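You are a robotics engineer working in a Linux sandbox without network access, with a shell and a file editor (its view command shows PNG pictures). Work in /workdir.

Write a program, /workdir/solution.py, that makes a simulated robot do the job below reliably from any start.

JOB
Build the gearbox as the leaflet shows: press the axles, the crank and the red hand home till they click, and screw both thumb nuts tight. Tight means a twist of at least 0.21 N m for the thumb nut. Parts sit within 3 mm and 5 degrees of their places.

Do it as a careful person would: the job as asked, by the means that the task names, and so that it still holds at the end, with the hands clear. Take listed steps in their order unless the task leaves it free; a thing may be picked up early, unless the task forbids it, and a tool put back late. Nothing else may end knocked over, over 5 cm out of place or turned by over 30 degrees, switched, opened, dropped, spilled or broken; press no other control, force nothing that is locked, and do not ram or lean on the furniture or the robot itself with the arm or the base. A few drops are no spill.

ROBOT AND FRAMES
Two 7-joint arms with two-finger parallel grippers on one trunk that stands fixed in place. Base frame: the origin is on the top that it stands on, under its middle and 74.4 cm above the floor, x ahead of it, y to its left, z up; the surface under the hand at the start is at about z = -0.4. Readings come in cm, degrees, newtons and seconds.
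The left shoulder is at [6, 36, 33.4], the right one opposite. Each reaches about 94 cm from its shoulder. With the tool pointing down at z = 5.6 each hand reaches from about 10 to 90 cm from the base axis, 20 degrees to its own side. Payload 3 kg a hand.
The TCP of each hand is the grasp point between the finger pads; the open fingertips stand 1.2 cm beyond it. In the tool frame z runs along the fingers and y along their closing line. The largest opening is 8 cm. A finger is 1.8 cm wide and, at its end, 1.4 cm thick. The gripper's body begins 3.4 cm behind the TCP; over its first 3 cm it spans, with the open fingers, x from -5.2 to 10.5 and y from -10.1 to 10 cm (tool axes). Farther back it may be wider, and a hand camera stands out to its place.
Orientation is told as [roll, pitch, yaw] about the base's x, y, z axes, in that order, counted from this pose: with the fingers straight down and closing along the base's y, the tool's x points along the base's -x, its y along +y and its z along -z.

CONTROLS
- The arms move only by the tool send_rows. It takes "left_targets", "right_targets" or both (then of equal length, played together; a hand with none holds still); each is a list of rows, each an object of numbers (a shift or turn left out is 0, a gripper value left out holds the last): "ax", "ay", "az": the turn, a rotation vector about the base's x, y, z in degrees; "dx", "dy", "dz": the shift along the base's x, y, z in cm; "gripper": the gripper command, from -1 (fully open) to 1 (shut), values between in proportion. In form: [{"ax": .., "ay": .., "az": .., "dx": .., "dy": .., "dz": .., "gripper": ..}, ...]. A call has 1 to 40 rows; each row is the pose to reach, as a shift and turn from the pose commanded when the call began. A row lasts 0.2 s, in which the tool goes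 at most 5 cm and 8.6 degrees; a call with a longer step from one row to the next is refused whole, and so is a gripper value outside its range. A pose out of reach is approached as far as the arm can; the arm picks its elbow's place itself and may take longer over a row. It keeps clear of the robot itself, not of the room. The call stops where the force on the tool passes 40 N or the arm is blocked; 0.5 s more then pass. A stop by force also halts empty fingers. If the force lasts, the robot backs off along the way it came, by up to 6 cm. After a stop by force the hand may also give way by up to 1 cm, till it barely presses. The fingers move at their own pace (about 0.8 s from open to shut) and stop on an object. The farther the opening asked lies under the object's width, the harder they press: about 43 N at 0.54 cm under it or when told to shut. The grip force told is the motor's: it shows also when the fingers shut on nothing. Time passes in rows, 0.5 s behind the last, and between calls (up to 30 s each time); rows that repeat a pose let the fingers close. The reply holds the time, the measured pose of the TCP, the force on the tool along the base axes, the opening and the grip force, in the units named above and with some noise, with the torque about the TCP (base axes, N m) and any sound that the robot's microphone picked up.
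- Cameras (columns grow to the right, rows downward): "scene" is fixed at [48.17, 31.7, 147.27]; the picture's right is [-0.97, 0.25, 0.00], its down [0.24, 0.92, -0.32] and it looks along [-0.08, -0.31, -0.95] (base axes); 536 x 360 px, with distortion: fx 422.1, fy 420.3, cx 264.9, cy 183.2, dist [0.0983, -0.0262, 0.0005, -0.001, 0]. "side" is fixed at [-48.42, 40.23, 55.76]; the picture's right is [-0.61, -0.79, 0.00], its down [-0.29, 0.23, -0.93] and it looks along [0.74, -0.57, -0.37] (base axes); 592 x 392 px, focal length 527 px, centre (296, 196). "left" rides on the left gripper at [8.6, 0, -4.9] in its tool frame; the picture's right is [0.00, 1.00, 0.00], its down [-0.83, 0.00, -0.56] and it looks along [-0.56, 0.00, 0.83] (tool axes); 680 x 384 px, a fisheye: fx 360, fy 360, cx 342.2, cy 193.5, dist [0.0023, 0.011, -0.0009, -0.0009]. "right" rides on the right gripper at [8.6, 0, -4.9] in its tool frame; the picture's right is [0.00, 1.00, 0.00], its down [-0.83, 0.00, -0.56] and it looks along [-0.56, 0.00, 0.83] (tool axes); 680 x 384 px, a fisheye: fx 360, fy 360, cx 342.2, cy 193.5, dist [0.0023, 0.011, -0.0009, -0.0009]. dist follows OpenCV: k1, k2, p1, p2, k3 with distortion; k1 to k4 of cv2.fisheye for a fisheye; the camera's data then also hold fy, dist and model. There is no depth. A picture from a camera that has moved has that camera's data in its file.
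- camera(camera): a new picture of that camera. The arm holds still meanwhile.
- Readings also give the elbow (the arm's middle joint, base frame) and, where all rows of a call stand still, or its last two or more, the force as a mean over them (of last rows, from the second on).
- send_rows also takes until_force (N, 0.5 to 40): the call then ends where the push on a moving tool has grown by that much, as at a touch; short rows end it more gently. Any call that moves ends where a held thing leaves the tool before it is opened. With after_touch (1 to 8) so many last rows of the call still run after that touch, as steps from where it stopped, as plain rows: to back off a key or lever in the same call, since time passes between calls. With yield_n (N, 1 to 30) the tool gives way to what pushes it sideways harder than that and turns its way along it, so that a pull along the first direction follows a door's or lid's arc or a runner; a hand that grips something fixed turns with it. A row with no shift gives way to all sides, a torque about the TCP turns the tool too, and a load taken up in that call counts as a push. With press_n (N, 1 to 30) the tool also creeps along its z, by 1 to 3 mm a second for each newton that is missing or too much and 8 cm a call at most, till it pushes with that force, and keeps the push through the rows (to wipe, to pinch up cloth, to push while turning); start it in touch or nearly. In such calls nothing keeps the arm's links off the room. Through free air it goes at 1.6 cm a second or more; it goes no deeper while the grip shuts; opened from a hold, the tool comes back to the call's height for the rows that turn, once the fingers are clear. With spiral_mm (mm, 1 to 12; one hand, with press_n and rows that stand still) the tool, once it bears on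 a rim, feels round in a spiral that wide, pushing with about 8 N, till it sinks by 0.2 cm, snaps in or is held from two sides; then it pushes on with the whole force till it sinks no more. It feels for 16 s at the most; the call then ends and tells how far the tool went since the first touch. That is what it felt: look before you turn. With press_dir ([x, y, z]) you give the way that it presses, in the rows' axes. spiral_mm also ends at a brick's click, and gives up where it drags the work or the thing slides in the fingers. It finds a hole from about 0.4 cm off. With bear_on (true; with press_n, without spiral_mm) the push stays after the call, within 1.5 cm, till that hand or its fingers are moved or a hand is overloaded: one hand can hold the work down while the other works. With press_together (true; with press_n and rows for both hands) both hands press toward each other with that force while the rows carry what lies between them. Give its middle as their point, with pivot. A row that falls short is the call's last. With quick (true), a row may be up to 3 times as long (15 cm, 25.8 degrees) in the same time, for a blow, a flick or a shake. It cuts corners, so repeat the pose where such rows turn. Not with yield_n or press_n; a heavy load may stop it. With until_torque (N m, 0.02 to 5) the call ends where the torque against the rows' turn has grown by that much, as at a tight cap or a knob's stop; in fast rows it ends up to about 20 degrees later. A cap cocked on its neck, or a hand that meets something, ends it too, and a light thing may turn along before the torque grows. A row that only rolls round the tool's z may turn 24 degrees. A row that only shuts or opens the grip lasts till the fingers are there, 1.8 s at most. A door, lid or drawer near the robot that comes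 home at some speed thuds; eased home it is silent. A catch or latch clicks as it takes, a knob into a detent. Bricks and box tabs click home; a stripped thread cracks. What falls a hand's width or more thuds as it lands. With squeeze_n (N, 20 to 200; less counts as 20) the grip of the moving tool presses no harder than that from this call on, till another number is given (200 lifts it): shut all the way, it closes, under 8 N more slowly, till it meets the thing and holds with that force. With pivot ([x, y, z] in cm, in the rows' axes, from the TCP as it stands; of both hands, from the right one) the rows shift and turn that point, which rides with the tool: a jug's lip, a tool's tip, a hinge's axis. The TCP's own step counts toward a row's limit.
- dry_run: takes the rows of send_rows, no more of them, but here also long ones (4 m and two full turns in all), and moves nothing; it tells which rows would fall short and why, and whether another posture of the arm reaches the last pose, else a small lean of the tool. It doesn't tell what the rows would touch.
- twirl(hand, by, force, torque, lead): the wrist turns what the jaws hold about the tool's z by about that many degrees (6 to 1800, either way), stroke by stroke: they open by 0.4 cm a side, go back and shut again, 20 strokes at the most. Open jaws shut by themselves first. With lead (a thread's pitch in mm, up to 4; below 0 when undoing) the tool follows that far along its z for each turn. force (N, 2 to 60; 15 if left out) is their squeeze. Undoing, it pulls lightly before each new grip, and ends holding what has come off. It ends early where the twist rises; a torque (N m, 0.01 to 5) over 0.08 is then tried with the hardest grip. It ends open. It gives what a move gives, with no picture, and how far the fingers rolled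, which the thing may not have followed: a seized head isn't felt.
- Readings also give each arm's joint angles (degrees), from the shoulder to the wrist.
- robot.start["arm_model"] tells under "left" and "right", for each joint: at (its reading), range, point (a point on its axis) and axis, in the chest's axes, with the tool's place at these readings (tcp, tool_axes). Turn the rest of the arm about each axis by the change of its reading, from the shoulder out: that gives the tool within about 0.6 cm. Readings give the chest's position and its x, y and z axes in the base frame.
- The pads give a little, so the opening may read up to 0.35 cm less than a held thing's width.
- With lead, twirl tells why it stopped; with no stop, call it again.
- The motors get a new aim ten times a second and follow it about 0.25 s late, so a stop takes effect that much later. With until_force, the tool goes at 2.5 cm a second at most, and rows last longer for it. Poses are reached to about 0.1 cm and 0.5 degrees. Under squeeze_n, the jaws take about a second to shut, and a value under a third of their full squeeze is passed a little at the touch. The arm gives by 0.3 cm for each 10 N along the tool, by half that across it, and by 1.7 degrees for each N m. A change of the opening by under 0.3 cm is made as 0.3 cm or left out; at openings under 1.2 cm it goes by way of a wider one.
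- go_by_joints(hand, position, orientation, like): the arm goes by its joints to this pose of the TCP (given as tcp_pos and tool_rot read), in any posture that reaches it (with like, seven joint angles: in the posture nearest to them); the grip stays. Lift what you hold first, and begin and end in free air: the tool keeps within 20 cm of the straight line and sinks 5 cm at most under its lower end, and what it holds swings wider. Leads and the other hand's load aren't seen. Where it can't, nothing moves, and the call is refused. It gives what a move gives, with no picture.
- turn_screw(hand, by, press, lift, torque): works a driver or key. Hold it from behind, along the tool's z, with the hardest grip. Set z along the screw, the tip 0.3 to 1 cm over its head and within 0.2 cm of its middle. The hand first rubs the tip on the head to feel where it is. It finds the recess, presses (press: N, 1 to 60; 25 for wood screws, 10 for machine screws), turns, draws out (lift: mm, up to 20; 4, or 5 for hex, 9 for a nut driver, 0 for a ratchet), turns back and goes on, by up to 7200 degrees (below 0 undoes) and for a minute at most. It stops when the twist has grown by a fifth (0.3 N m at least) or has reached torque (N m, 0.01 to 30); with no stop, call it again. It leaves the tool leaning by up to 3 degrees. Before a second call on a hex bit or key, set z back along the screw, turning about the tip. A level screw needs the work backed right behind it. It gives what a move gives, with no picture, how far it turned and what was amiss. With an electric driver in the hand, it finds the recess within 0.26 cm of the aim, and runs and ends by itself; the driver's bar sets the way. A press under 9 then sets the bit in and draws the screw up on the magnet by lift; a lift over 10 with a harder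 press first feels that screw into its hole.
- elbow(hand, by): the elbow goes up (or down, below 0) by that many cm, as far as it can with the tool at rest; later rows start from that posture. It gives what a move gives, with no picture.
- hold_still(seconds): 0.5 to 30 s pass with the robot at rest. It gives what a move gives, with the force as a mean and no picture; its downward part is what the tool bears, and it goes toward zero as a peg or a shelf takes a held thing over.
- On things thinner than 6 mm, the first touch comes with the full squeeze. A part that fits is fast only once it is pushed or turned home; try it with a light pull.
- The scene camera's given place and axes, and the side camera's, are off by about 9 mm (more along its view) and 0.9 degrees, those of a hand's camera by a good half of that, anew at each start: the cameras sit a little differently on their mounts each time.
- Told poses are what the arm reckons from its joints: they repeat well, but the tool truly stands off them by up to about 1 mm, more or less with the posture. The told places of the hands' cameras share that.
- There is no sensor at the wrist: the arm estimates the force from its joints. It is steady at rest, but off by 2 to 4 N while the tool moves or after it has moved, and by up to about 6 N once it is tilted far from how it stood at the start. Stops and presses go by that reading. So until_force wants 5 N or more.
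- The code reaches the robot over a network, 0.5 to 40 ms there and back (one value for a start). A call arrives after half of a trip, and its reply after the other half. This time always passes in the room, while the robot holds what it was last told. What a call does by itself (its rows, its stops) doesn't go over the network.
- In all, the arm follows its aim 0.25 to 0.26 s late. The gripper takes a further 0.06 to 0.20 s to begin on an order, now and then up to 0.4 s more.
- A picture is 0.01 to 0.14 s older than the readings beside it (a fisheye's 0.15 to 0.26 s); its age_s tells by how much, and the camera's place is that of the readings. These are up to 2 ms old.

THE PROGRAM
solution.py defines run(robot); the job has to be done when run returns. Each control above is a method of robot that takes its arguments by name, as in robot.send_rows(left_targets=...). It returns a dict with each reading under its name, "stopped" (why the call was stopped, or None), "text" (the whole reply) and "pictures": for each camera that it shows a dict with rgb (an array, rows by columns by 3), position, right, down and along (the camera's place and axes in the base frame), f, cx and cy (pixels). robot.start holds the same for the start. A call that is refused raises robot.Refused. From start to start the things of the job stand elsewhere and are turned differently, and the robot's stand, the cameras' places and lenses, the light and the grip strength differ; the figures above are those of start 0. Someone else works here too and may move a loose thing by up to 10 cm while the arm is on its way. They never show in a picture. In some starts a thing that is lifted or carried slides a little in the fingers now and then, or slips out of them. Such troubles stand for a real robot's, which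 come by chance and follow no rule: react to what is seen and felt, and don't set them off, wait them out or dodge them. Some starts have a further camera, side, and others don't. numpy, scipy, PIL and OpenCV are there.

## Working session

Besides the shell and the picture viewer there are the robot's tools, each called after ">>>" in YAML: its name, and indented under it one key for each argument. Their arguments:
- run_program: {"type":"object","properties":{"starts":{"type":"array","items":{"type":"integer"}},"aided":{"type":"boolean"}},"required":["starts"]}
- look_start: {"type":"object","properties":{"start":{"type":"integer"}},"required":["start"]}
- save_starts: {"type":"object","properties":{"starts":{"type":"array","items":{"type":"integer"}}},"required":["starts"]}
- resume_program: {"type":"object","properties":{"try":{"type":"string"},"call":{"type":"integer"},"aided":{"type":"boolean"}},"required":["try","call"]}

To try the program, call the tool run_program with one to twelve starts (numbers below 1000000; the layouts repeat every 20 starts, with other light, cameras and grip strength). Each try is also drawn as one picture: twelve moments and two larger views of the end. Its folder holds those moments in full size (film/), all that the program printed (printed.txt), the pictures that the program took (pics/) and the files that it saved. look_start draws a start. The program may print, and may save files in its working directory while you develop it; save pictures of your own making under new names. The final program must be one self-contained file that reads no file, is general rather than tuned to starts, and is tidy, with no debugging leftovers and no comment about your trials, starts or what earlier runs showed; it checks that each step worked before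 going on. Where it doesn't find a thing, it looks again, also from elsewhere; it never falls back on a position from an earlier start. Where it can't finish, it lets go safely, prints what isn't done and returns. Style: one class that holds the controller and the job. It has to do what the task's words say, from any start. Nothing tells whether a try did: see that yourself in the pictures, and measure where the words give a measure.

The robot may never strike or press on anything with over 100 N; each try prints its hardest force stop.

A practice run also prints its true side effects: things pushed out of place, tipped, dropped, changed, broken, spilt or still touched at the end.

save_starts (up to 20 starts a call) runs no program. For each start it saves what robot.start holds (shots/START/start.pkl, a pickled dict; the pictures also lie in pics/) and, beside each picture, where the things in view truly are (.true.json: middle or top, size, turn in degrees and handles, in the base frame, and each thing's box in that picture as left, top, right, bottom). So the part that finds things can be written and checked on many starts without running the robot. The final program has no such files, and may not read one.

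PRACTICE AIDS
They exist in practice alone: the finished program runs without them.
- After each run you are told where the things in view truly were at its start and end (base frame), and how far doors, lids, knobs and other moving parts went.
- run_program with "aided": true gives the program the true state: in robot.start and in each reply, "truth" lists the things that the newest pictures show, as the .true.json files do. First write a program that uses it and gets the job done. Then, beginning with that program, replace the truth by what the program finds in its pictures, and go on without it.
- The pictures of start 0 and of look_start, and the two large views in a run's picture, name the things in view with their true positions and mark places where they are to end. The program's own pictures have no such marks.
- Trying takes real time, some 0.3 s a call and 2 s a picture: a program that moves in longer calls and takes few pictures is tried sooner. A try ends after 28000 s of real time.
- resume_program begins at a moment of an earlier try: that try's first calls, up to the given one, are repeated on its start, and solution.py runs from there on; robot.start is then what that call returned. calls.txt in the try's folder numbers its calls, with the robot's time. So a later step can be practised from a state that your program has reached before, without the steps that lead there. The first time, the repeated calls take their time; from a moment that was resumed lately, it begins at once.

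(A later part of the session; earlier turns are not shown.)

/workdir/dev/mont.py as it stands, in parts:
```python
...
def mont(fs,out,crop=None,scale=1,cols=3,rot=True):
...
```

```bash
cd /workdir && cat dev/tail.py dev/fresh.py dev/patch.py dev/resume.txt dev/replay.py dev/ed.py; for s in 114 117 119; do echo == $s; cat runs/052_start$s/printed.txt | uniq -c; done
```

```text
# ---- development tail
import time, pickle, traceback
np.set_printoptions(suppress=True, linewidth=200, precision=2)
TN={'gearbox base':'base','short brass collar':'short collar','medium brass collar':'medium collar','tall brass collar':'tall collar','input pinion':'pinion','output gear':'green gear','pillar sleeve':'sleeve','wooden bridge':'bridge','scale ring':'ring','steel axle':'axle','thumb nut':'nut','indicator hand':'red hand','crank':'crank'}
class Dev(GearboxBuilder):
    fuse=None; todrop=0; drop=0; n=0; cur=None; skip=(); early=True
    def __init__(self,robot):
        self.log=[]; self.t0=time.time(); self.keys=set(robot.start)-{'heard'}; self.states={}
        if 'arm_model' not in robot.start: robot.start['arm_model']=pickle.load(open('/workdir/runs/%s/log.pkl'%open('/workdir/dev/resume.txt').read().split()[0],'rb'))[0]['arm_model']
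        if 'time' not in robot.start: robot.start.update(robot.hold_still(seconds=.5))
        super().__init__(robot)
    def call(self,control,**a):
        if self.load and self.fuse is not None:
            self.fuse-=1
            if self.fuse<0 or control=='hold_still':
                self.fuse=None; h=self.load.hand; print('  DROP',self.cur.name,self.tool(h)[:3,3].round())
                for v in (1-min(self.opening(h)+1.2,8)/4,1): self.robot.send_rows(**{h+'_targets':[{'gripper':v}]}); self.n+=1
        self.n+=1; old=self.state
        h=a.get('hand') or ('left' if 'left_targets' in a else 'right')
        try: super().call(control,**a)
        except self.robot.Refused as e:
            self.n-=1; print(f'    #{self.n} REFUSED',control,e); raise
        finally:
          r=self.state
          if control!='hold_still' and r is not old or r.get('heard'):
            o={k:v for k,v in a.items() if not k.endswith('targets') and k not in('hand','position','orientation','like')}
            x={k:v for k,v in r.items() if k not in self.keys and 'mean' not in k and k!='truth' and 'allow' not in k and 'so far' not in k and 'stopped' not in k}
            print(f'    #{self.n}',h[0],control[:4],o or '',np.array(r[h+'_tcp_pos']),np.array(r[h+'_tool_rot']),'F',np.array(r[h+'_ft_force']),'Tz',r[h+'_wrist_torque'][2],'op',r[h+'_opening'],r[h+'_finger_force'],(r['stopped'] or '').split(';')[0].split(': ')[-1][:70],x or '')
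    def free_turn(self,*a):
        self.n+=1; k=super().free_turn(*a); print('  free turn',k*8); return k
    def look(self,hand):
        self.call('hold_still',seconds=0.7); r=self.robot.camera(camera=hand); self.n+=1; p=r['pictures'][hand]
        self.log.append(dict(n=self.n,hand=hand,tool=self.tool(hand),opening=self.opening(hand),truth=r.get('truth'),seating=dict(self.seating),table=self.table,cur=self.cur and self.cur.name,
            by=traceback.extract_stack()[-2].name+'<'+traceback.extract_stack()[-4].name,held=self.load and self.load.held,
            parts=[(q.name,q.pose.copy(),q.seat) for q in self.parts],joints={h:self.joints(h) for h in self.HANDS},pic={k:v for k,v in p.items() if k!='rgb'}))
        T=[t for t in r.get('truth') or [] if self.cur and (TN.get(t['name'])==self.cur.name or t['name']=='double gear' and self.cur.name==('white gear' if t['size'][2]>4 else 'blue gear') or t['name'] not in TN and t['name']!='double gear' and self.cur.name.split()[-1] in t['name'])]
        T=sorted(T,key=lambda t:self.apart(t['centre'],self.tool(hand)[:3,3]))[:1]
        print(f'    #{self.n} look',*[(t['centre'],t.get('yaw'),t.get('tilt'),t.get('foot_top_z')) for t in T])
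        return self.view(hand,p,self.tool(hand),self.opening(hand))
    def survey(self):
        if self.state['time']>1:
            run,n,*m=open('/workdir/dev/resume.txt').read().split()
            st=pickle.loads(pickle.load(open(f'/workdir/runs/{run}/states.pkl','rb'))[int(n)]); k=st.pop('index'); vars(self).update(st); self.n=int((m or [n])[0]); self.skip=set(range(k)); self.early=False
            for p in self.parts: p.kind=self.kinds[p.name]
            exec(open('/workdir/dev/patch.py').read(),dict(globals(),self=self)); return
        super().survey()
        exec(open('/workdir/dev/fresh.py').read(),dict(globals(),self=self))
        print('table',round(self.table,3))
        for p in self.parts: print('part',p.name,p.pose[:3,3],round(p.belief,2))
    def persist(self,action,step):
        k=[s is step for s in self.steps].index(True)
        if k in self.skip or action==self.make_room and not self.early: return
        if action==self.attempt:
            self.todrop=self.drop and self.rng.random()<self.drop
            self.states[self.n]=pickle.dumps(dict({k:getattr(self,k) for k in 'parts base seating table wood margin free walls tints backward'.split()},index=k))
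            print('STEP',k,'#',self.n,step.name,step.x,'t',self.state['time'],'real',round(time.time()-self.t0),'base',self.base.pose[:3,3],round(self.heading(self.base.pose[:3,0]),2),flush=True)
        super().persist(action,step)
    def pick(self,p):
        self.cur=p.part; was=p.part.pose[:3,3].copy(); print('  pick',p.part.name,p.hand,was,'tilt',p.tilt,'w',round(p.width,1),'cost',round(p.cost,2),p.joints.round())
        if self.todrop: self.todrop=0; self.fuse=int(self.rng.integers(1,6))
        super().pick(p); print('  picked: op',self.load.width,'held',self.load.held[:3,3])
    def drags(self,part):
        for s in super().drags(part):
            print('  drag',part.name,s.hand,s.shift,Rotation.from_matrix((s.way[0]@self.DOWN)[:3,:3]).as_euler('yxz',degrees=True).round(),s.way[2][:3,3],s.joints.round()); self.cur=part; yield s
    def put_down(self,s):
        p=self.load.part; super().put_down(s); print('  put down',p.name,p.pose[:3,3],round(p.pose[2,2],2))
    def feel(self,x,top,*a,**k):
        r=super().feel(x,top,*a,**k); print('  feel',x,round(top,2),'->',round(r,3)); return r
    def agreement(self,v,s,p):
        r=super().agreement(v,s,p); by=traceback.extract_stack()[-2].name
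        if by in('pick','settle','thread'): print('  agree',by,r and round(r,2))
        return r
    def sight_base(self,hand):
        was=self.base.pose.copy(); super().sight_base(hand); d=self.difference(self.base.pose,was)[[0,1,5]]
        if np.abs(d[:2]).max()>.15: print('  base moved',d)
    def support(self,*a):
        r=super().support(*a); print('  support' if r<.55 else '    #%d support'%self.n,round(r,2)); return r
    def locate(self,part,*a):
        was=part.pose[:3,3].copy(); super().locate(part,*a); print('  located',part.name,was,'->',part.pose[:3,3],'up',round(part.pose[2,2],2),'belief',round(part.belief,2))
def run(robot):
    g=Dev(robot)
    try: g.build()
    except Exception: print(traceback.format_exc())
    pickle.dump(({k:v for k,v in robot.start.items() if k!='pictures'},g.log),open('log.pkl','wb'))
    pickle.dump(g.states,open('states.pkl','wb'))
    print('END t',g.state['time'],'real',round(time.time()-g.t0)); print(' '*3000)
self.states[self.n]=pickle.dumps(dict({k:getattr(self,k) for k in 'parts base seating table wood margin free walls tints backward'.split()},index=0)); print('STATE',self.n)
p=min(self.loose('axle'),key=lambda p:p.pose[0,3]); p.taken_at=[p.pose]; p.pose=self.pose((30.3,30.6,5)); self.cur=p; self.locate(p)
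050_start51 149 165
from off import *
import os,json
from PIL import Image
def load(run,cls=None):
    start,log=pickle.load(open(f'/workdir/runs/{run}/log.pkl','rb'))
    rb=Rb(); rb.start=start; g=(cls or GearboxBuilder)(rb)
    pics=sorted((f for f in glob.glob(f'/workdir/runs/{run}/pics/*.png') if not os.path.basename(f).startswith('000')),key=lambda f:int(os.path.basename(f).split('_')[0]))
    assert len(pics)>=len(log),(len(pics),len(log))
    for l,f in zip(log,pics[len(pics)-len(log):]): l['file']=f
    return g,log
def mk(g,l):
    p=dict(l['pic']); p['rgb']=np.array(Image.open(l['file']).convert('RGB'))
    return g.view(l['hand'],p,l['tool'],l['opening'])
def state(run,n=None):
    g,log=load(run); S=pickle.load(open(f'/workdir/runs/{run}/states.pkl','rb')); n=n or min(S)
    st=pickle.loads(S[n]); k=st.pop('left'); vars(g).update(st); g.steps=g.steps[-k:]
    for p in g.parts: p.kind=g.kinds[p.name]
    g.state=dict(g.state); g.widen_room(g.free)
    for h in g.HANDS: g.state[h+'_joint angles']=g.rest_posture(h)
    return g,log
SURV=sorted(os.path.basename(d) for d in glob.glob('/workdir/runs/02[78]_start*'))
TN={'gearbox base':'base','short brass collar':'short collar','medium brass collar':'medium collar','tall brass collar':'tall collar','input pinion':'pinion','output gear':'green gear','pillar sleeve':'sleeve','wooden bridge':'bridge','scale ring':'ring','steel axle':'axle','thumb nut':'nut','indicator hand':'red hand','crank':'crank','axle holder':'holder','leaflet':'leaflet'}
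def tname(t): return TN.get(t['name']) or ('white gear' if t['size'][2]>4 else 'blue gear')
def truth(log): return [(tname(t),np.array(t['centre']),t) for t in {(t['name'],round(t['centre'][0]),round(t['centre'][1])):t for l in log for t in l['truth'] or []}.values()]
def report(g,T):
    out=[]
    for name,c,t in T:
        d=min([g.apart(p.pose[:3,3],c) for p in g.parts if p.name==name]+[99])
        if d>.45: out.append(f'{name}@{c[:2].round()} {d:.1f}')
    out+=[f'lack {n}' for n in ('nut','crank','red hand','holder') if g.lacking(n)]
    return out,[f'{p.name} {p.belief:.2f}' for p in g.parts if p.belief<.5 and p.name!='axle']
def layout(run):
    g,log=state(run)
    g.parts=[r for r in pickle.load(open('/workdir/data/id.pkl','rb')) if r[0]==run][0][1]
    g.parts=[g.part(p.name,p.pose,p.belief) for p in g.parts]
    g.base=[p for p in g.parts if p.name=='base'][0]
    g.steps=[SimpleNamespace(name=n,x=x,entry=e,home=h,how=w) for n,x,e,h,w in g.STEPS]
    return g
def P(f): return f if '/' in f else f'/workdir/src/{f}.py'
def sub(f,a,b):
    f=P(f); s=open(f).read(); assert a in s,(f,a); open(f,'w').write(s.replace(a,b))
def between(f,a,b,new):
    f=P(f); s=open(f).read(); i=s.index(a); j=s.index(b,i) if b else len(s); open(f,'w').write(s[:i]+new+s[j:])
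== 114
      4 The axle has clicked home.
      2 The short collar is in place.
      1 The medium collar is in place.
      1 The tall collar is in place.
      1 The pinion is in place.
      1 The white gear is in place.
      1 The blue gear is in place.
      1 The green gear is in place.
      2 The sleeve is in place.
      1 Setback: the base is not where it was.
      1 Setback: the fingers missed the bridge.
      1 Stopped: the bridge is lost. Not done: bridge, ring, nut, nut, crank, red hand.
== 117
      1 Setback: the axle slipped.
      4 The axle has clicked home.
      2 The short collar is in place.
      1 The medium collar is in place.
      1 Setback: the tall collar slipped.
      1 The tall collar is in place.
      1 The pinion is in place.
      1 The white gear is in place.
      1 The blue gear is in place.
      1 The green gear is in place.
      2 The sleeve is in place.
     17 Setback: the bridge did not go on.
      1 Setback: the bridge slipped.
      1 The bridge is in place.
      1 The ring is in place.
      1 The nut is in place.
      1 Setback: the nut slipped.
      1 The nut is in place.
      1 The crank has clicked home.
      1 The red hand has clicked home.
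      1 The gearbox is built.
== 119
      1 Setback: the base is not where it was.
      4 The axle has clicked home.
      1 The short collar is in place.
      1 Setback: the short collar is not at its place.
      1 The short collar is in place.
      1 The medium collar is in place.
     24 Setback: the tall collar was not found.
      1 Stopped: too many tries at the tall collar. Not done: tall collar, pinion, white gear, blue gear, green gear, sleeve, sleeve, bridge, ring, nut, nut, crank, red hand.
```

```bash
cd /workdir && cat src/30_kin.py
```

```text
    # ================================================================== geometry
    @staticmethod
    def pose(at=(0, 0, 0), yaw=0.0, pitch=0.0, roll=0.0):
        matrix = np.eye(4)
        matrix[:3, :3] = Rotation.from_euler("xyz", (roll, pitch, yaw), degrees=True).as_matrix()
        matrix[:3, 3] = at
        return matrix

    @staticmethod
    def shifted(pose, by):
        moved = pose.copy()
        moved[:3, 3] += by
        return moved

    @classmethod
    def raised(cls, pose, by):
        return cls.shifted(pose, (0, 0, by))

    @staticmethod
    def apply(pose, points):
        return np.asarray(points, float) @ pose[:3, :3].T + pose[:3, 3]

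    @staticmethod
    def heading(vector):
        return float(np.degrees(np.arctan2(vector[1], vector[0])))

    @staticmethod
    def toward(angle):
        return np.array([np.cos(np.radians(angle)), np.sin(np.radians(angle)), 0.0])

    @staticmethod
    def wrap(angle, period=360.0):
        return (angle + period / 2) % period - period / 2

    @staticmethod
    def apart(first, second):
        """Distance of two places as seen from above."""
        return float(np.hypot(first[0] - second[0], first[1] - second[1]))

    # ================================================================== kinematics
    def frames(self, hand, joints):
        """Frames of the shoulder, the seven links and the tool, for each row of joint readings."""
        angles = np.radians(np.atleast_2d(joints) * self.JOINT_SIGN[hand] + self.JOINT_ZERO)
        chain = [np.tile(self.shifted(np.eye(4), self.shoulder[hand]), (len(angles), 1, 1))]
        for angle, (length, twist, offset) in zip(angles.T, self.LINKS):
            flat = 1 - abs(twist)
            turn = np.tile(np.eye(4), (len(angles), 1, 1))
            turn[:, 0, 0] = turn[:, 1, 1] = np.cos(angle)
            turn[:, 1, 0], turn[:, 0, 1], turn[:, 2, 3] = np.sin(angle), -np.sin(angle), offset
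            link = np.array([[1, 0, 0, length], [0, flat, -twist, 0], [0, twist, flat, 0], [0, 0, 0, 1]])
            chain.append(chain[-1] @ link @ turn)
        chain.append(chain[-1] @ self.raised(np.diag([-1.0, -1, 1, 1]), self.TOOL_LENGTH))
        return np.stack(chain, 1)

    def postures(self, hand, tool):
        """All postures for a tool pose, by branch and by the swing of the wrist about the tool's axis.

        Returns their joint readings (NaN where there is none) and their swings; 0 is the plain posture.
        """
        upper, bend, fore, crook = self.LINKS[2][2], self.LINKS[3][0], self.LINKS[4][2], self.LINKS[6][0]
        axis = tool[:3, 2]
        line = tool[:3, 3] - self.TOOL_LENGTH * axis - self.shoulder[hand]
        plain = np.cross(axis, (-line[1], line[0], 0))
        plain /= np.linalg.norm(plain)
        swing = np.radians(np.arange(-180, 180, 5))[:, None]
        x6 = np.cos(swing) * plain + np.sin(swing) * np.cross(axis, plain)
        wrist = line - crook * x6
        first, second = np.hypot(upper, bend), np.hypot(fore, bend)

        def dot(a, b):
            return (a * b).sum(-1, keepdims=True)

        found = []
        with np.errstate(invalid="ignore"):
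            q4 = (np.arccos((first ** 2 + second ** 2 - dot(wrist, wrist)) / (2 * first * second))
                  - np.pi - np.arctan2(bend, upper) - np.arctan2(bend, fore))
            across = upper * np.sin(q4) + bend * np.cos(q4) - bend
            along = upper * np.cos(q4) - bend * np.sin(q4) + fore
            out, up = dot(wrist, x6), -dot(wrist, axis)
            q7 = np.arctan2(dot(x6, tool[:3, 1]), -dot(x6, tool[:3, 0]))
            for flip, mirror in product((1, -1), repeat=2):
                q6 = (np.arctan2(out, up) + flip * np.arccos(along / np.hypot(out, up))) % (2 * np.pi)
                y4, x5 = np.sin(q6) * x6 - np.cos(q6) * axis, np.cos(q6) * x6 + np.sin(q6) * axis
                x4 = (wrist - along * y4) / across
                q5 = np.arctan2(-dot(x5, np.cross(x4, y4)), dot(x5, x4))
                x3, z3 = np.cos(q4) * x4 - np.sin(q4) * y4, np.sin(q4) * x4 + np.cos(q4) * y4
                q1, q2 = np.arctan2(mirror * z3[:, 1:2], mirror * z3[:, :1]), mirror * np.arccos(z3[:, 2:])
                y2 = np.hstack([-np.sin(q1), np.cos(q1), 0 * q1])
                q3 = np.arctan2(dot(x3, y2), dot(x3, np.cross(y2, z3)))
                found.append(np.hstack([q1, q2, q3, q4, q5, q6, q7]))
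        joints = (np.degrees(np.vstack(found)) - self.JOINT_ZERO) * self.JOINT_SIGN[hand]
        middle = self.limits[hand][6].mean()
        joints[:, 6] = middle + self.wrap(joints[:, 6] - middle)
        return joints, np.tile(np.degrees(swing[:, 0]), 4)

    def slack(self, hand, joints):
        """How far each joint is from its nearer end."""
        return np.minimum(joints - self.limits[hand][:, 0], self.limits[hand][:, 1] - joints)

    def joints(self, hand):
        return np.array(self.state[f"{hand}_joint angles"], float)

    def tool(self, hand):
        return self.pose(self.state[f"{hand}_tcp_pos"], *self.state[f"{hand}_tool_rot"][::-1]) @ self.DOWN

    def opening(self, hand):
        return float(self.state[f"{hand}_opening"])

    def force(self, hand):
        return np.array(self.state[f"{hand}_ft_force"], float)

    def other(self, hand):
        return self.HANDS[hand == self.HANDS[0]]

    # ================================================================== collision checks
    def tool_balls(self, tools, opening, load=()):
        """Balls over the gripper, its fingers and its load, for each tool pose."""
        finger = np.array([(-0.3, 0.7, 0.45, 0.75), (0.3, 0.7, 0.45, 0.75), (0, 1.0, -0.7, 1.0), (0, 1.7, -2.4, 1.2)])
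        finger[:, 1] += opening / 2
        local = np.vstack([self.PALM, finger, finger * (1, -1, 1, 1), np.reshape(load, (-1, 4))])
        centres = np.einsum("nij,bj->nbi", tools[:, :3, :3], local[:, :3]) + tools[:, None, :3, 3]
        return centres, local[:, 3]

    def arm_balls(self, frames):
        links = frames[:, self.ARM[:, 0].astype(int)]
        return np.einsum("nbij,bj->nbi", links[..., :3, :3], self.ARM[:, 1:4]) + links[..., :3, 3], self.ARM[:, 4]

    def robot_balls(self, hand, joints):
        """Rows of centre and radius that cover an arm in one posture, with room to spare round what moves."""
        frames = self.frames(hand, joints)
        (arm, arm_radii), (tool, tool_radii) = self.arm_balls(frames), self.tool_balls(frames[:, -1], 8.0)
        return np.vstack([np.c_[arm[0], arm_radii + 1.2 * (self.ARM[:, 0] > 0)], np.c_[tool[0], tool_radii + 1.2]])

    @staticmethod
    def ball_gap(centres, radii, others, other_radii):
        offsets = centres[:, :, None] - others[..., None, :, :]
        return (np.sqrt(np.einsum("...i,...i", offsets, offsets)) - radii[:, None] - other_radii).min((1, 2))

    @staticmethod
    def block_gaps(points, blocks):
        x, y, yaw, half_length, half_width, rounding, top = blocks.T
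        dx, dy = points[:, :1] - x, points[:, 1:2] - y
        cos, sin = np.cos(np.radians(yaw)), np.sin(np.radians(yaw))
        beside = np.hypot(np.maximum(np.abs(dx * cos + dy * sin) - half_length, 0),
                          np.maximum(np.abs(dy * cos - dx * sin) - half_width, 0)) - rounding
        return np.hypot(np.maximum(beside, 0), np.maximum(points[:, 2:] - top, 0)).min(1, initial=99)

    def drum_gap(self, centres, radii):
        """Least distance of each set of balls from the drums round the arms' feet."""
        offset, radius, bottom, top = self.DRUM
        beside = np.min([np.linalg.norm(centres[..., :2] - self.shoulder[hand][:2] - (offset, -offset * side), axis=2)
                         for hand, side in self.SIDE.items()], 0) - radius
        return (np.hypot(beside.clip(0), centres[..., 2] - centres[..., 2].clip(bottom, top)) - radii).min(1)

    def room_gap(self, centres, radii, blocks):
        """Least distance of each set of balls from the table, the walls, the leaflet and the things."""
        height = centres[..., 2] - self.table
        feet = centres[..., :2] - self.LEAN * height[..., None] * self.backward
        leaflet = np.maximum(0.93 * self.margin[self.cells(feet)] - 0.7 - 0.05 * height, height - self.LEAFLET_TOP)
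        gaps = np.min([height + 0.3, leaflet, -(centres[..., :2] @ self.walls[:, :2].T + self.walls[:, 2]).max(-1)], 0)
        if len(blocks):
            low = centres[..., 2] - radii < blocks[:, -1].max() + 4
            gaps[low] = np.minimum(gaps[low], self.block_gaps(centres[low], blocks))
        return (gaps - radii).min(1)

    def clearance(self, hand, joints, scene, opening, load=()):
        """For each posture, the room to spare between several pairs of things: below zero they might touch."""
        frames = self.frames(hand, joints)
        arm, arm_radii = self.arm_balls(frames)
        tool, tool_radii = self.tool_balls(frames[:, -1], opening, load)
        link = self.ARM[:, 0]
        trunk, outer, wrist = link <= 2, link >= 3, link >= 5
        other, mast = ((balls[:, :3], balls[:, 3]) for balls in (scene.balls, self.MAST))
        return np.column_stack([
            self.drum_gap(tool, tool_radii) * 2,
            self.room_gap(tool, tool_radii, scene.blocks) - 0.2,
            self.room_gap(arm[:, outer], arm_radii[outer], scene.blocks) - 1.5,
            self.ball_gap(tool, tool_radii, arm[:, trunk], arm_radii[trunk]) - 1.6,
            self.ball_gap(arm[:, wrist], arm_radii[wrist], arm[:, trunk], arm_radii[trunk]) - 2.0,
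            self.ball_gap(tool, tool_radii, *other) - 1.6,
            self.ball_gap(arm[:, outer], arm_radii[outer], *other) - 2.3,
            self.ball_gap(tool, tool_radii, *mast) + 0.3,
            self.ball_gap(arm[:, outer], arm_radii[outer], *mast) - 1.0])

    def scene(self, hand, blocks=None):
        """What an arm has to keep clear of: the things and the other arm, or some blocks and that arm parked."""
        other = self.other(hand)
        if blocks is None:
            return SimpleNamespace(balls=self.robot_balls(other, self.joints(other)), blocks=self.blocks())
        return SimpleNamespace(balls=self.robot_balls(other, self.rest_posture(other)), blocks=blocks)

    def widen_room(self, places):
        """The room is convex, so everything between places known to be free is free too."""
        points = np.vstack([self.free, places])
        hull = ConvexHull(points)
        self.free = points[hull.vertices]
        self.walls = hull.equations - (0, 0, 2.0)
        lengths = np.linalg.norm(points[hull.simplices[:, 0]] - points[hull.simplices[:, 1]], axis=1)
        self.backward = self.walls[(lengths * (self.walls[:, 0] > 0.7)).argmax(), :2]

    # ================================================================== planning
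    def rest_posture(self, hand):
        """The arm drawn in and up, and turned as far away from the other as the walls allow."""
        postures = np.array([(inward, -30, 0, 90, 0, 130, 0) for inward in range(-40, 41, 10)], float)
        room = self.room_gap(*self.tool_balls(self.frames(hand, postures)[:, -1], 8.0), ())
        return postures[np.minimum(room, 3).argmax()]

    def usable(self, hand, joints):
        """Which postures keep away from the joints' ends, from a stretched elbow and from a flipped wrist."""
        return (self.slack(hand, joints).min(1) > 1.5) & (joints[:, 3] > 38) & (np.abs(joints[:, 4]) < 110)

    def nearest_posture(self, hand, tool, like):
        joints = self.postures(hand, tool)[0]
        joints = joints[self.usable(hand, joints)]
        return joints[np.abs(joints - like).sum(1).argmin()] if len(joints) else None

    def trace(self, hand, joints, tools, scene, opening):
        """The postures in which an arm follows some tool poses, as far as it can."""
        postures = [joints]
        for tool in tools:
            joints = self.nearest_posture(hand, tool, joints)
            if (joints is None or np.abs(joints - postures[-1]).max() > 35
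                    or self.clearance(hand, joints, scene, opening).min() < 0):
                break
            postures.append(joints)
        return postures[1:]

    def stations(self, hand, options, blocks=None):
        """Yields those options whose short way the tool can follow, the easiest first.

        Each gets its hand, the postures at the head and the end of its way, and a cost for strain and tight room.
        """
        rated, scene, done = [], self.scene(hand, blocks), set()
        fixed = np.vstack([scene.balls + (0, 0, 0, 1.8), self.MAST])
        for option in options:
            centres, radii = self.tool_balls(np.array(option.way), option.opening)
            if self.drum_gap(centres, radii).min() < 0 or self.room_gap(centres, radii, scene.blocks).min() < 0.2:
                continue
            room = min((self.block_gaps(centres[-1], scene.blocks) - radii).min(),
                       self.ball_gap(centres, radii, fixed[:, :3], fixed[:, 3]).min() / 6)
            joints, swing = self.postures(hand, option.way[-1])
            strain = (np.minimum(np.abs(swing) / 20, 2.5) + np.abs(joints[:, 2]) / 120
                      + np.maximum(1 - self.slack(hand, joints) / (12, 12, 12, 5, 12, 8, 25), 0).sum(1)
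                      + np.maximum(65 - joints[:, 3], 0) / 20 + 1.5 * np.clip(1 - room, 0, 1)
                      + sum(np.maximum(1.5 - np.abs(joints - barred).max(1) / 30, 0) for barred in self.barred[hand]))
            cost = option.cost + strain + np.abs(joints - self.joints(hand)).max(1) / 900
            order = np.flatnonzero(self.usable(hand, joints) & (strain < self.MOST_STRAIN))
            order = order[cost[order].argsort()]
            rated += [(cost[order[rank]], option, joints[order[rank]])
                      for rank in (0, 1, 4, 7, 12) if rank < len(order)]
        for cost, option, joints in sorted(rated, key=lambda row: row[0]):
            postures = [] if id(option) in done else self.trace(hand, joints, option.way[::-1], scene, option.opening)
            if len(postures) == len(option.way):
                done.add(id(option))
                yield SimpleNamespace(**{**vars(option), "cost": cost}, hand=hand, joints=postures[-1], ending=joints)

    def both_stations(self, options, blocks):
        """Yields the stations of both hands for some options, the easiest and nearest first."""
        return merge(*(self.stations(hand, options, blocks) for hand in self.HANDS), key=lambda station: (
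            station.cost + np.linalg.norm((self.tool(station.hand) - station.way[0])[:3, 3]) / 80))

    def joint_gaps(self, postures, others):
        return np.linalg.norm((postures - others) * self.JOINT_WEIGHT, axis=-1)

    def roomy(self, hand, postures, room_in):
        """Which postures are fit to be passed through on a route."""
        return (room_in(postures).min(1) > 1.0) & (self.slack(hand, postures).min(1) > 2) & (postures[:, 3] > 35)

    def passable(self, first, second, room_in):
        """Whether a straight joint move keeps well clear, or near its ends about as clear as those are."""
        share = np.linspace(0, 1, int(self.joint_gaps(first, second) / 2) + 12)[:, None]
        room = room_in(first + share * (second - first))
        return (room >= np.minimum(np.minimum(room[0] + 2 * share, room[-1] + 2 * (1 - share)) - 0.4, 1.5)).all()

    def detours(self, hand, start, goal):
        """Postures that may serve between two others: the arm drawn in, the tool raised, and random ones."""
        postures, mix = [], self.random.random((120, 1))
        for end in (start, goal):
            tool = self.frames(hand, end)[0, -1]
            facing = self.heading(tool[:3, 3] - self.shoulder[hand])
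            for (lean, fold), spin in product(((-8, 140), (-5, 115), (-30, 140), (20, 105), (3, 143), (12, 128)),
                                              (start[6], goal[6])):
                postures.append([-self.SIDE[hand] * facing, lean, 0, fold, 0, 180 - lean - fold, spin])
            for out, up in product((-10, 0, 6, 12), (0, 7, 14)):
                near = self.nearest_posture(hand, self.shifted(tool, self.toward(facing) * out + (0, 0, up)), end)
                if near is not None and (out or up):
                    postures.append(near)
        return [*postures, *(start + mix * (goal - start) + self.random.normal(0, 22, (120, 7)))]

    def escape(self, hand, posture, room_in):
        """Postures that wind from a tight one to the arm's rest, found by growing a random tree."""
        rest, tips, paths = self.rest_posture(hand), [posture], [[]]
        for turn in range(4000):
            aim = self.random.uniform(*self.limits[hand].T) if turn % 3 else self.random.normal(rest, 25)
            gaps = self.joint_gaps(np.array(tips), aim)
            near = gaps.argmin()
            tip = tips[near] + (aim - tips[near]) * min(self.random.uniform(10, 45) / gaps[near], 1)
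            if self.roomy(hand, tip[None], room_in) and self.passable(tips[near], tip, room_in):
                tips.append(tip)
                paths.append(paths[near] + [tip])
                if self.passable(tip, rest, room_in):
                    return paths[-1] + [rest]
        return []

    def shortest(self, hand, goal, postures, room_in):
        """The shortest passable route from here to a goal by way of some postures; it keeps a load low."""
        postures = np.reshape(postures, (-1, 7))
        nodes = np.vstack([self.joints(hand), goal, postures[self.roomy(hand, postures, room_in)]])
        length = self.joint_gaps(nodes[:, None], nodes) + 15 + 10 * np.maximum(3 - room_in(nodes).min(1), 0)
        length += 3 * np.maximum(self.frames(hand, nodes)[:, -1, 2, 3] - 18, 0) * self.carries(hand)
        cleared = set()
        for _ in range(400):
            before = dijkstra(length, indices=0, return_predecessors=True)[1]
            if before[1] < 0:
                break
            path = [1]
            while path[0]:
                path.insert(0, before[path[0]])
            for a, b in zip(path, path[1:]):
                if (a, b) not in cleared and not self.passable(nodes[a], nodes[b], room_in):
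                    length[a, b] = length[b, a] = 0
                    break
                cleared.add((a, b))
            else:
                return list(nodes[path])
        return []

    def route(self, hand, goal):
        """Postures that lead from here to the goal by straight joint moves without touching anything, if any do."""
        start, load = self.joints(hand), self.load.balls if self.carries(hand) else ()
        room_in = partial(self.clearance, hand, scene=self.scene(hand), opening=self.opening(hand), load=load)
        return self.shortest(hand, goal, self.detours(hand, start, goal), room_in) or self.shortest(
            hand, goal, self.escape(hand, start, room_in) + self.escape(hand, goal, room_in), room_in)

    # ================================================================== moves
    def call(self, control, **arguments):
        """Runs one of the robot's controls, keeps its readings, listens for a click and watches a carried part."""
        self.state = getattr(self.robot, control)(**arguments)
        self.clicked |= bool(re.search("snap|click", str(self.state.get("heard"))))
        if self.load:
            hand, part = self.load.hand, self.load.part
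            if abs(self.opening(hand) - self.load.width) > 0.4:
                self.aim[hand], self.load.width = self.tool(hand), self.opening(hand)
                self.load = self.load if self.squeezes(hand) else None
                raise self.Setback(f"the {part.name} slipped", part)
            if self.squeezes(hand):
                part.pose = self.tool(hand) @ self.load.held

    def squeezes(self, hand):
        return self.opening(hand) > 0.3 and self.state[f"{hand}_finger_force"] > 5

    def carries(self, hand):
        return bool(self.load) and self.load.hand == hand

    def go_to(self, stations):
        """Takes an arm to the first of some stations that it gets to, with the other arm out of the way."""
        for station in islice(stations, 4):
            hand = station.hand
            if not self.carries(hand) and abs(self.opening(hand) - station.opening) > 0.15:
                if any(self.room_gap(*self.tool_balls(self.tool(hand)[None], opening), self.blocks()) < 0
                       for opening in np.linspace(self.opening(hand), station.opening, 5)):
                    self.move(hand, self.raised(self.aim[hand], 5))
                self.grip(hand, station.opening)
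            self.park(self.other(hand))
            if self.travel(hand, station.joints):
                return station
            self.barred[hand].append(station.ending)
            if not self.carries(hand):
                self.park(hand)
        raise self.Setback("the arm did not get there")

    def travel(self, hand, goal):
        """Takes an arm to a posture through free air; tells whether it got there."""
        if np.abs(goal - self.joints(hand)).max() < 0.3:
            return True
        route = self.route(hand, goal)
        for start, end in zip(route, route[1:]):
            before = self.joints(hand)
            if not self.swing(hand, start, end):
                self.swing(hand, self.joints(hand), before)
                return False
            self.trail[hand].append(before)
        return len(route) > 0

    def swing(self, hand, start, end, halvings=3):
        """One straight joint move, made in halves if the tool's path bulges or sags, or is long under a load.

        If the robot refuses it, or the arm has strayed into another posture, the tool follows the same path in rows.
        """
        tools = self.frames(hand, np.linspace(start, end, int(np.abs(end - start).sum() / 3) + 2))[:, -1]
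        path, middle = tools[:, :3, 3], (start + end) / 2
        bulge = np.linalg.norm(path - np.linspace(path[0], path[-1], len(path)), axis=1).max()
        if halvings and (bulge > 16 or path[:, 2].min() < path[[0, -1], 2].min() - 3.5
                         or self.carries(hand) and self.apart(path[0], path[-1]) > 25):
            return self.swing(hand, start, middle, halvings - 1) and self.swing(hand, middle, end, halvings - 1)
        if np.abs(self.joints(hand) - start).max() < 10:
            turn = Rotation.from_matrix((tools[-1] @ self.DOWN)[:3, :3]).as_euler("xyz", degrees=True)
            with suppress(self.robot.Refused):
                self.call("go_by_joints", hand=hand, position=path[-1].tolist(), orientation=turn.tolist(),
                          like=end.tolist())
                return self.arrived(hand, tools[-1])
        return all(self.follow(hand, tools[first:first + 40]) for first in range(1, len(tools), 40))

    def arrived(self, hand, goal):
        """Whether the last move reached its goal; notes the pose from which the next rows count."""
        miss = np.linalg.norm(self.tool(hand)[:3, 3] - goal[:3, 3])
        there = not self.state["stopped"] and miss < 0.3 + self.GIVE * np.linalg.norm(self.force(hand))
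        self.aim[hand] = goal if there else self.tool(hand)
        return there

    def park(self, hand):
        """Takes an arm to its rest, if need be back through the postures by which it came."""
        rest = self.rest_posture(hand)
        for posture in self.trail[hand][:-7:-1]:
            if np.abs(self.joints(hand) - rest).max() < 5 or self.travel(hand, rest):
                break
            self.travel(hand, posture)

    @staticmethod
    def difference(goal, start):
        """The shift and the turn that lead from one pose to another."""
        turn = Rotation.from_matrix(goal[:3, :3] @ start[:3, :3].T).as_rotvec(degrees=True)
        return np.r_[goal[:3, 3] - start[:3, 3], turn]

    def rows(self, hand, poses):
        ways = (self.difference(pose, self.aim[hand]).tolist() for pose in poses)
        return {f"{hand}_targets": [dict(zip(("dx", "dy", "dz", "ax", "ay", "az"), way)) for way in ways]}

    def follow(self, hand, poses, **options):
        """Leads the tool through some poses, one for each row; tells whether it got to the last."""
        self.call("send_rows", **self.rows(hand, poses), **options)
        return self.arrived(hand, poses[-1])

    def move(self, hand, goal, pace=2.5, **options):
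        """Moves the tool straight to a pose, so far in each row; tells whether it got there."""
        start, way = self.aim[hand], self.difference(goal, self.aim[hand])
        count = int(np.clip(np.ceil(max(np.linalg.norm(way[:3]) / pace, np.linalg.norm(way[3:]) / 8)), 1, 40))
        there = self.follow(hand, [self.nudged(start, way * (row + 1) / count) for row in range(count)], **options)
        if "on the row's line" in (self.state["stopped"] or ""):
            gone = self.difference(self.tool(hand), start)[:3] @ way[:3] / max(way[:3] @ way[:3], 1e-4)
            self.aim[hand] = self.nudged(start, way * np.clip(gone, 0, 1))
        return there

    def above(self, hand, pose):
        return self.tool(hand)[2, 3] - pose[2, 3]

    def lower(self, hand, goal, pace, force=7):
        """Goes down to a pose, unless a touch stops the tool twice at one height; returns how far over it that is."""
        last = np.inf
        for _ in range(8):
            if self.move(hand, goal, pace, until_force=force) or self.above(hand, goal) > last - 0.1:
                break
            last = self.above(hand, goal)
            self.move(hand, self.raised(goal, last + 0.25))
        return self.above(hand, goal)

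    def grip(self, hand, opening, **options):
        self.call("send_rows", **{f"{hand}_targets": [{"gripper": float(np.clip(1 - opening / 4, -1, 1))}]}, **options)
```

```bash
cd /workdir && ls runs/052_start114 runs/052_start114/pics | head -30; ls runs/052_start114/pics | wc -l; head -c 1500 runs/052_start114/calls.txt; wc -l runs/052_start114/calls.txt; cat runs/052_start114/pics/$(ls runs/052_start114/pics | grep json | tail -1); cat dev/mont.py dev/off.py
```

```text
runs/052_start114:
calls.txt
film
film.png
pics
printed.txt
solution.py

runs/052_start114/pics:
000_left.json
000_left.png
000_right.json
000_right.png
000_scene.json
000_scene.png
000_side.json
000_side.png
002_left.json
002_left.png
004_right.json
004_right.png
008_left.json
008_left.png
011_right.json
011_right.png
015_left.json
015_left.png
018_left.json
018_left.png
022_left.json
262
1 1.2 s hold_still
2 1.3 s camera
3 2.5 s hold_still
4 2.5 s camera
5 4.9 s go_by_joints
6 6.1 s hold_still
7 6.1 s camera
8 8.8 s go_by_joints
9 10.0 s hold_still
10 10.0 s camera
11 12.8 s go_by_joints
12 14.0 s hold_still
13 14.0 s camera
14 15.8 s go_by_joints
15 17.0 s hold_still
16 17.0 s camera
17 18.6 s go_by_joints
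18 19.9 s hold_still
19 19.9 s camera
20 21.7 s go_by_joints
21 22.9 s hold_still
22 22.9 s camera
23 24.5 s go_by_joints
24 25.7 s hold_still
25 25.8 s camera
26 27.8 s go_by_joints
27 29.0 s hold_still
28 29.0 s camera
29 30.6 s go_by_joints
30 31.8 s hold_still
31 31.9 s camera
32 33.6 s go_by_joints
33 34.8 s hold_still
34 34.8 s camera
35 36.8 s go_by_joints
36 39.1 s go_by_joints
37 41.3 s go_by_joints
38 42.5 s hold_still
39 42.5 s camera
40 44.3 s go_by_joints
41 45.5 s hold_still
42 45.5 s camera
43 47.2 s go_by_joints
44 48.4 s hold_still
45 48.4 s camera
46 50.4 s go_by_joints
47 51.6 s hold_still
48 51.6 s camera
49 53.2 s go_by_joints
50 54.4 s hold_still
51 54.5 s camera
52 56.5 s go_by_joints
53 57.7 s hold_still
54 57.7 s camera
55 59.3 s go_by_joints
56 60.5 s hold_still
57 60.5 s camera
58 66.6 s go_by_joints
59 68.9 s go_by_joints
60 70.1 s hold_still
61 70.1 s camera
62 73.0 s go_by_joints
63 74.2 s hold_still
64 74.2 s camera
65 77.1 s go_by_joints
66 78.4 s hold_still
67 78.4 s camera
68 81.2 s go_by_joints
69 82.5 s hold_still
70 82.5 s camera
71 85.6 s go_by_joints
72 88.4 s go_by_joints
73 90.8 s go_by_joints
74 93.0 s go_by_joints726 runs/052_start114/calls.txt
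{"position": [28.42, -1.84, 18.11], "right": [0.0012, 1.0, -0.0017], "down": [0.827, -0.0, 0.5623], "along": [0.5623, -0.0021, -0.827], "f": 360.0, "cx": 342.2, "cy": 193.5, "fy": 360.0, "dist": [0.0023, 0.011, -0.0009, -0.0009], "model": "fisheye", "age_s": 0.229}import sys,glob
from PIL import Image, ImageDraw
def mont(fs,out,crop=None,scale=1,cols=3,rot=True):
    ims=[]
    for f in fs:
        im=Image.open(f).convert('RGB')
        if crop: im=im.crop(crop)
        if rot and ('left' in f or 'right' in f): im=im.rotate(180)
        im=im.resize((int(im.width*scale),int(im.height*scale)),Image.LANCZOS)
        ImageDraw.Draw(im).text((3,3),f.split('/')[-1],fill=(255,255,0))
        ims.append(im)
    w=max(i.width for i in ims);h=max(i.height for i in ims)
    W=Image.new('RGB',(w*min(cols,len(ims)),h*((len(ims)+cols-1)//cols)))
    for i,im in enumerate(ims): W.paste(im,((i%cols)*w,(i//cols)*h))
    W.save(out)
import pickle,numpy as np,sys,cv2,glob,time
sys.path.insert(0,'/workdir/dev')
np.set_printoptions(suppress=True,linewidth=200,precision=3)
exec(''.join(open(f).read() for f in sorted(glob.glob('/workdir/src/*.py'))))
STARTS=[s for s in range(20) if s!=9]
class Rb:
    class Refused(Exception): pass
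def blank(st=None):
    g=GearboxBuilder.__new__(GearboxBuilder); g.seating={h:np.eye(4) for h in g.HANDS}
    return g
def data(s): return pickle.load(open(f'/workdir/data/views{s}.pkl','rb'))
PAL=dict(grey=(200,200,200),blue=(0,0,255),green=(0,200,0),brown=(140,60,140),orange=(255,130,0),red=(255,0,0),brass=(255,255,0),black=(0,130,130),steel=(255,120,255))
def classes(g,v):
    im=np.zeros_like(v.rgb); im[g.mask(v,'wood')>0]=(50,40,30)
    for c,col in PAL.items(): im[g.mask(v,c)>0]=col
    return im
def sheet(ims,cols,out='/workdir/v/a.png',scale=1):
    h=max(i.shape[0] for i in ims); w=max(i.shape[1] for i in ims)
    W=np.zeros((h*((len(ims)+cols-1)//cols),w*cols,3),'uint8')
    for i,im in enumerate(ims): W[i//cols*h:i//cols*h+im.shape[0],i%cols*w:i%cols*w+im.shape[1]]=im
    if scale!=1: W=cv2.resize(W,None,fx=scale,fy=scale,interpolation=cv2.INTER_AREA if scale<1 else cv2.INTER_CUBIC)
    cv2.imwrite(out,W[...,::-1])
def draw(g,v,shape,pose,im=None,k=1,col=(0,255,0),reach=None):
    im=cv2.resize(v.rgb,None,fx=k,fy=k,interpolation=cv2.INTER_CUBIC) if im is None else im
    cam=np.linalg.inv(pose)@g.camera(v)
    def dots(P,c):
        for p in ((P+.5)*k-.5).round().astype(int):
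            if 0<=p[0]<im.shape[1] and 0<=p[1]<im.shape[0]: im[p[1],p[0]]=c
    for c,sol in shape.items(): dots(g.outline(v,sol,cam)[1],col)
    if reach:
        e=g.edges(v,shape,cam,reach); dots(e[e[:,8]>.5][:,5:7],(255,0,255))
    return im
def crop(g,v,shape,pose,size=240,reach=None,pad=8,text='',frame=None,gain=True):
    P=g.project(v,g.apply(pose,np.vstack([np.vstack(s) for s in (frame or shape).values()])))
    c=(P.min(0)+P.max(0))/2; half=np.ptp(P,axis=0).max()/2+pad; k=size/2/half
    im=cv2.warpAffine(v.rgb,np.array([[k,0,size/2-k*c[0]],[0,k,size/2-k*c[1]]]),(size,size),flags=cv2.INTER_CUBIC)
    if gain: im=np.clip(im*(110/max(im.mean(),20)),0,255).astype('uint8')
    cam=np.linalg.inv(pose)@g.camera(v)
    def dots(P,col):
        for p in ((P-c)*k+size/2).round().astype(int):
            if 0<=p[0]<size and 0<=p[1]<size: im[p[1],p[0]]=col
    for cc,sol in shape.items(): dots(g.outline(v,sol,cam)[1],(0,255,255))
    if reach:
        e=g.edges(v,shape,cam,reach); dots(e[e[:,8]>.5][:,5:7],(255,0,255))
    im=im[::-1,::-1].copy(); cv2.putText(im,text,(2,11),0,.38,(255,255,255)); return im
from scipy.spatial import cKDTree
def measure(g,groups,fn,q,free,spread,reaches=(3,3,2,2),verbose=True):
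    """groups: list of [views,pose]; poses float by spread; q[free] shared."""
    q=np.array(q,float); sp=np.array(spread,float); idx=np.flatnonzero(sp>0)
    for reach in reaches:
        A=np.eye(len(free))*1.; b=np.zeros(len(free)); allr=[]
        for G in groups:
            Jq=[];Jp=[];R=[]
            for v in G[0]:
                cam=np.linalg.inv(G[1])@g.camera(v)
                for c in fn(q):
                    e=g.edges(v,{c:fn(q)[c]},cam,reach); e=e[e[:,8]>.5]
                    if not len(e): continue
                    def d(qq):
                        _,P,N=g.outline(v,fn(qq)[c],cam); k=cKDTree(P).query(e[:,5:7])[1]; return ((P[k]-e[:,5:7])*N[k]).sum(1)
                    r=-e[:,7]; R.append(r); cols=[]
                    for j in free:
                        dq=np.zeros(len(q)); dq[j]=.04
                        same=all(np.array_equal(x,y) for x,y in zip(fn(q+dq)[c],fn(q)[c]))
                        cols.append(r*0 if same else (d(q+dq)-d(q-dq))/.08)
                    Jq.append(np.array(cols).T); cols=[]
                    for j in idx:
                        by=np.zeros(6); by[j]=1e-3
                        cols.append((((g.project(v,e[:,:3],np.linalg.inv(g.nudged(G[1],by))@g.camera(v))-e[:,5:7])*e[:,3:5]).sum(1)-r)/1e-3)
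                    Jp.append(np.array(cols).T)
            if not R: G[2:]=[None]; continue
            Jq=np.vstack(Jq);Jp=np.vstack(Jp);R=np.concatenate(R); w=1/(1+(R/(reach/3))**2); allr.append(R)
            Hpp=np.linalg.inv(Jp.T*w@Jp+np.diag(10/sp[idx]**2)); Hqp=Jq.T*w@Jp
            A+=Jq.T*w@Jq-Hqp@Hpp@Hqp.T; b+=Jq.T@(w*R)-Hqp@Hpp@(Jp.T@(w*R)); G[2:]=[(Hpp,Hqp,Jp.T@(w*R))]
        dq=-np.linalg.solve(A,b); q[free]+=dq
        for G in groups:
            if G[2] is None: continue
            Hpp,Hqp,gp=G[2]; by=np.zeros(6); by[idx]=-Hpp@(gp+Hqp.T@dq); G[1]=g.nudged(G[1],by)
        if verbose: print(q.round(3),np.median(abs(np.concatenate(allr))).round(3))
    return q
def crop2(g,v,shape,pose,size=120,text='',pad=8,reach=None):
    u=SimpleNamespace(**{**vars(v),'rgb':classes(g,v)}); return np.vstack([crop(g,v,{},pose,size,None,pad,text,shape),crop(g,u,shape,pose,size,None,pad,gain=False)])
```

```bash
cd /workdir && ls runs/052_start114/pics/*.png | sed 's/.*\///' | tr '\n' ' '; echo; ls runs/052_start117/pics/*.png | sed 's/.*\///' | sort -n | tr '\n' ' '; echo;  ls runs/052_start119/pics/*.png | sed 's/.*\///' | sort -n | head -130| tr '\n' ' '
```

```text
000_left.png 000_right.png 000_scene.png 000_side.png 002_left.png 004_right.png 008_left.png 011_right.png 015_left.png 018_left.png 022_left.png 025_left.png 029_left.png 032_left.png 036_left.png 039_left.png 046_right.png 049_right.png 053_right.png 056_right.png 060_right.png 063_right.png 067_right.png 072_right.png 076_right.png 080_right.png 083_right.png 091_left.png 095_left.png 099_left.png 102_left.png 107_left.png 122_right.png 133_right.png 149_right.png 159_right.png 175_left.png 186_left.png 202_left.png 212_left.png 229_right.png 238_right.png 247_right.png 254_left.png 264_left.png 273_left.png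 280_right.png 290_right.png 299_right.png 303_right.png 312_right.png 321_right.png 326_right.png 337_right.png 349_right.png 358_right.png 370_right.png 381_right.png 390_right.png 399_right.png 415_right.png 428_left.png 443_left.png 453_left.png 466_right.png 474_right.png 486_right.png 497_left.png 509_left.png 520_left.png 534_right.png 545_right.png 555_right.png 560_right.png 563_right.png 566_right.png 569_right.png 576_left.png 580_left.png 587_right.png 607_right.png 617_right.png 620_right.png 623_right.png 629_left.png 632_left.png 635_left.png 638_left.png 641_left.png 644_left.png 647_left.png 651_right.png 654_right.png 657_right.png 660_right.png 663_right.png 666_right.png 669_right.png 674_right.png 677_right.png 681_right.png 684_right.png 687_right.png 692_left.png 695_left.png 698_left.png 701_left.png 704_left.png 707_left.png 710_left.png 715_right.png 718_right.png 721_right.png 724_right.png 727_right.png 735_left.png 739_left.png 742_left.png 745_left.png 749_left.png 752_left.png 755_left.png 758_left.png 761_left.png 764_left.png 767_left.png 771_left.png 775_left.png 778_left.png 781_left.png 785_left.png 
000_left.png 000_right.png 000_scene.png 000_side.png 002_left.png 004_right.png 008_left.png 011_right.png 017_left.png 021_left.png 024_left.png 028_left.png 031_left.png 035_left.png 038_left.png 042_left.png 048_right.png 052_right.png 055_right.png 059_right.png 062_right.png 066_right.png 070_right.png 073_right.png 077_right.png 085_left.png 088_left.png 092_left.png 096_left.png 100_left.png 112_left.png 119_right.png 123_right.png 128_right.png 148_left.png 164_left.png 168_left.png 176_right.png 179_right.png 183_right.png 186_right.png 191_right.png 201_right.png 216_left.png 226_left.png 238_left.png 249_left.png 268_right.png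 278_right.png 291_right.png 303_right.png 311_right.png 316_right.png 328_right.png 337_right.png 341_right.png 350_right.png 359_right.png 364_right.png 372_right.png 376_right.png 379_right.png 383_right.png 393_right.png 402_right.png 406_right.png 415_right.png 426_right.png 441_left.png 451_left.png 462_left.png 471_left.png 480_left.png 491_left.png 501_left.png 511_left.png 526_left.png 539_right.png 549_right.png 559_right.png 572_left.png 581_left.png 592_left.png 602_left.png 610_left.png 689_left.png 692_left.png 696_left.png 699_left.png 702_left.png 705_left.png 713_right.png 721_right.png 800_right.png 803_right.png 806_right.png 809_right.png 812_right.png 815_right.png 820_right.png 828_right.png 908_right.png 911_right.png 915_right.png 918_right.png 921_right.png 924_right.png 928_right.png 936_right.png 1014_right.png 1017_right.png 1021_right.png 1024_right.png 1027_right.png 1030_right.png 1034_right.png 1042_right.png 1120_right.png 1123_right.png 1126_right.png 1129_right.png 1132_right.png 1135_right.png 1140_right.png 1148_right.png 1226_right.png 1229_right.png 1232_right.png 1235_right.png 1238_right.png 1241_right.png 1245_right.png 1253_right.png 1331_right.png 1334_right.png 1338_right.png 1341_right.png 1344_right.png 1347_right.png 1351_right.png 1359_right.png 1437_right.png 1440_right.png 1443_right.png 1446_right.png 1449_right.png 1452_right.png 1456_right.png 1464_right.png 1542_right.png 1545_right.png 1548_right.png 1551_right.png 1554_right.png 1557_right.png 1561_right.png 1570_right.png 1647_right.png 1650_right.png 1654_right.png 1657_right.png 1660_right.png 1663_right.png 1667_right.png 1675_right.png 1753_right.png 1756_right.png 1759_right.png 1762_right.png 1765_right.png 1768_right.png 1772_right.png 1780_right.png 1859_right.png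 1862_right.png 1865_right.png 1868_right.png 1871_right.png 1874_right.png 1878_right.png 1886_right.png 1964_right.png 1967_right.png 1970_right.png 1973_right.png 1976_right.png 1979_right.png 1983_right.png 1991_right.png 2069_right.png 2072_right.png 2075_right.png 2078_right.png 2081_right.png 2084_right.png 2088_right.png 2096_right.png 2174_right.png 2177_right.png 2180_right.png 2183_right.png 2186_right.png 2189_right.png 2193_right.png 2201_right.png 2279_right.png 2282_right.png 2285_right.png 2288_right.png 2291_right.png 2294_right.png 2298_right.png 2307_right.png 2384_right.png 2387_right.png 2390_right.png 2393_right.png 2397_right.png 2400_right.png 2404_right.png 2412_right.png 2415_right.png 2418_right.png 2421_right.png 2424_right.png 2427_right.png 2431_right.png 2440_right.png 2450_right.png 2462_left.png 2472_left.png 2482_left.png 2494_right.png 2503_right.png 2516_right.png 2619_right.png 2631_left.png 2639_left.png 2642_left.png 2647_left.png 2651_left.png 2659_left.png 2671_left.png 2753_left.png 2762_left.png 2778_left.png 2798_right.png 2807_right.png 2820_right.png 2828_right.png 2840_right.png 
000_left.png 000_right.png 000_scene.png 000_side.png 002_left.png 004_right.png 008_left.png 011_right.png 015_left.png 019_left.png 022_left.png 026_left.png 029_left.png 033_left.png 036_left.png 040_left.png 046_right.png 050_right.png 053_right.png 057_right.png 060_right.png 064_right.png 068_right.png 071_right.png 075_right.png 083_left.png 086_left.png 090_left.png 094_left.png 098_left.png 114_left.png 119_left.png 126_right.png 134_left.png 138_left.png 146_left.png 151_left.png 155_left.png 158_left.png 162_left.png 165_left.png 168_left.png 172_left.png 175_left.png 178_left.png 181_left.png 184_left.png 188_left.png 191_left.png 194_left.png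 198_right.png 202_right.png 205_right.png 208_right.png 211_right.png 214_right.png 218_right.png 221_right.png 224_right.png 228_right.png 231_right.png 240_left.png 244_left.png 247_left.png 251_left.png 254_left.png 257_left.png 260_left.png 263_left.png 266_left.png 270_left.png 273_left.png 277_right.png 280_right.png 283_right.png 286_right.png 290_right.png 293_right.png 296_right.png 299_right.png 303_right.png 306_right.png 315_left.png 319_left.png 322_left.png 326_left.png 334_right.png 343_right.png 358_right.png 363_left.png 367_left.png 370_left.png 373_left.png 376_left.png 379_left.png 382_left.png 385_left.png 393_right.png 403_right.png 416_right.png 426_right.png 439_right.png 448_right.png 465_left.png 475_left.png 487_left.png 496_left.png 505_left.png 512_right.png 524_right.png 533_right.png 538_right.png 541_right.png 544_right.png 547_right.png 550_right.png 553_right.png 557_right.png 560_right.png 568_left.png 572_left.png 575_left.png 579_left.png 582_left.png 585_left.png 588_left.png 591_left.png 594_left.png 598_right.png 601_right.png 
```

```bash
cd /workdir && python3 -c "
import sys; sys.path.insert(0,'dev')
from mont import mont
d='runs/052_start114/pics/'
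mont([d+f+'.png' for f in '555_right 560_right 563_right 566_right 569_right 576_left 580_left 587_right 607_right 617_right 620_right 623_right'.split()],'v/a.png',scale=.8)"
```

```text
(no output)
```

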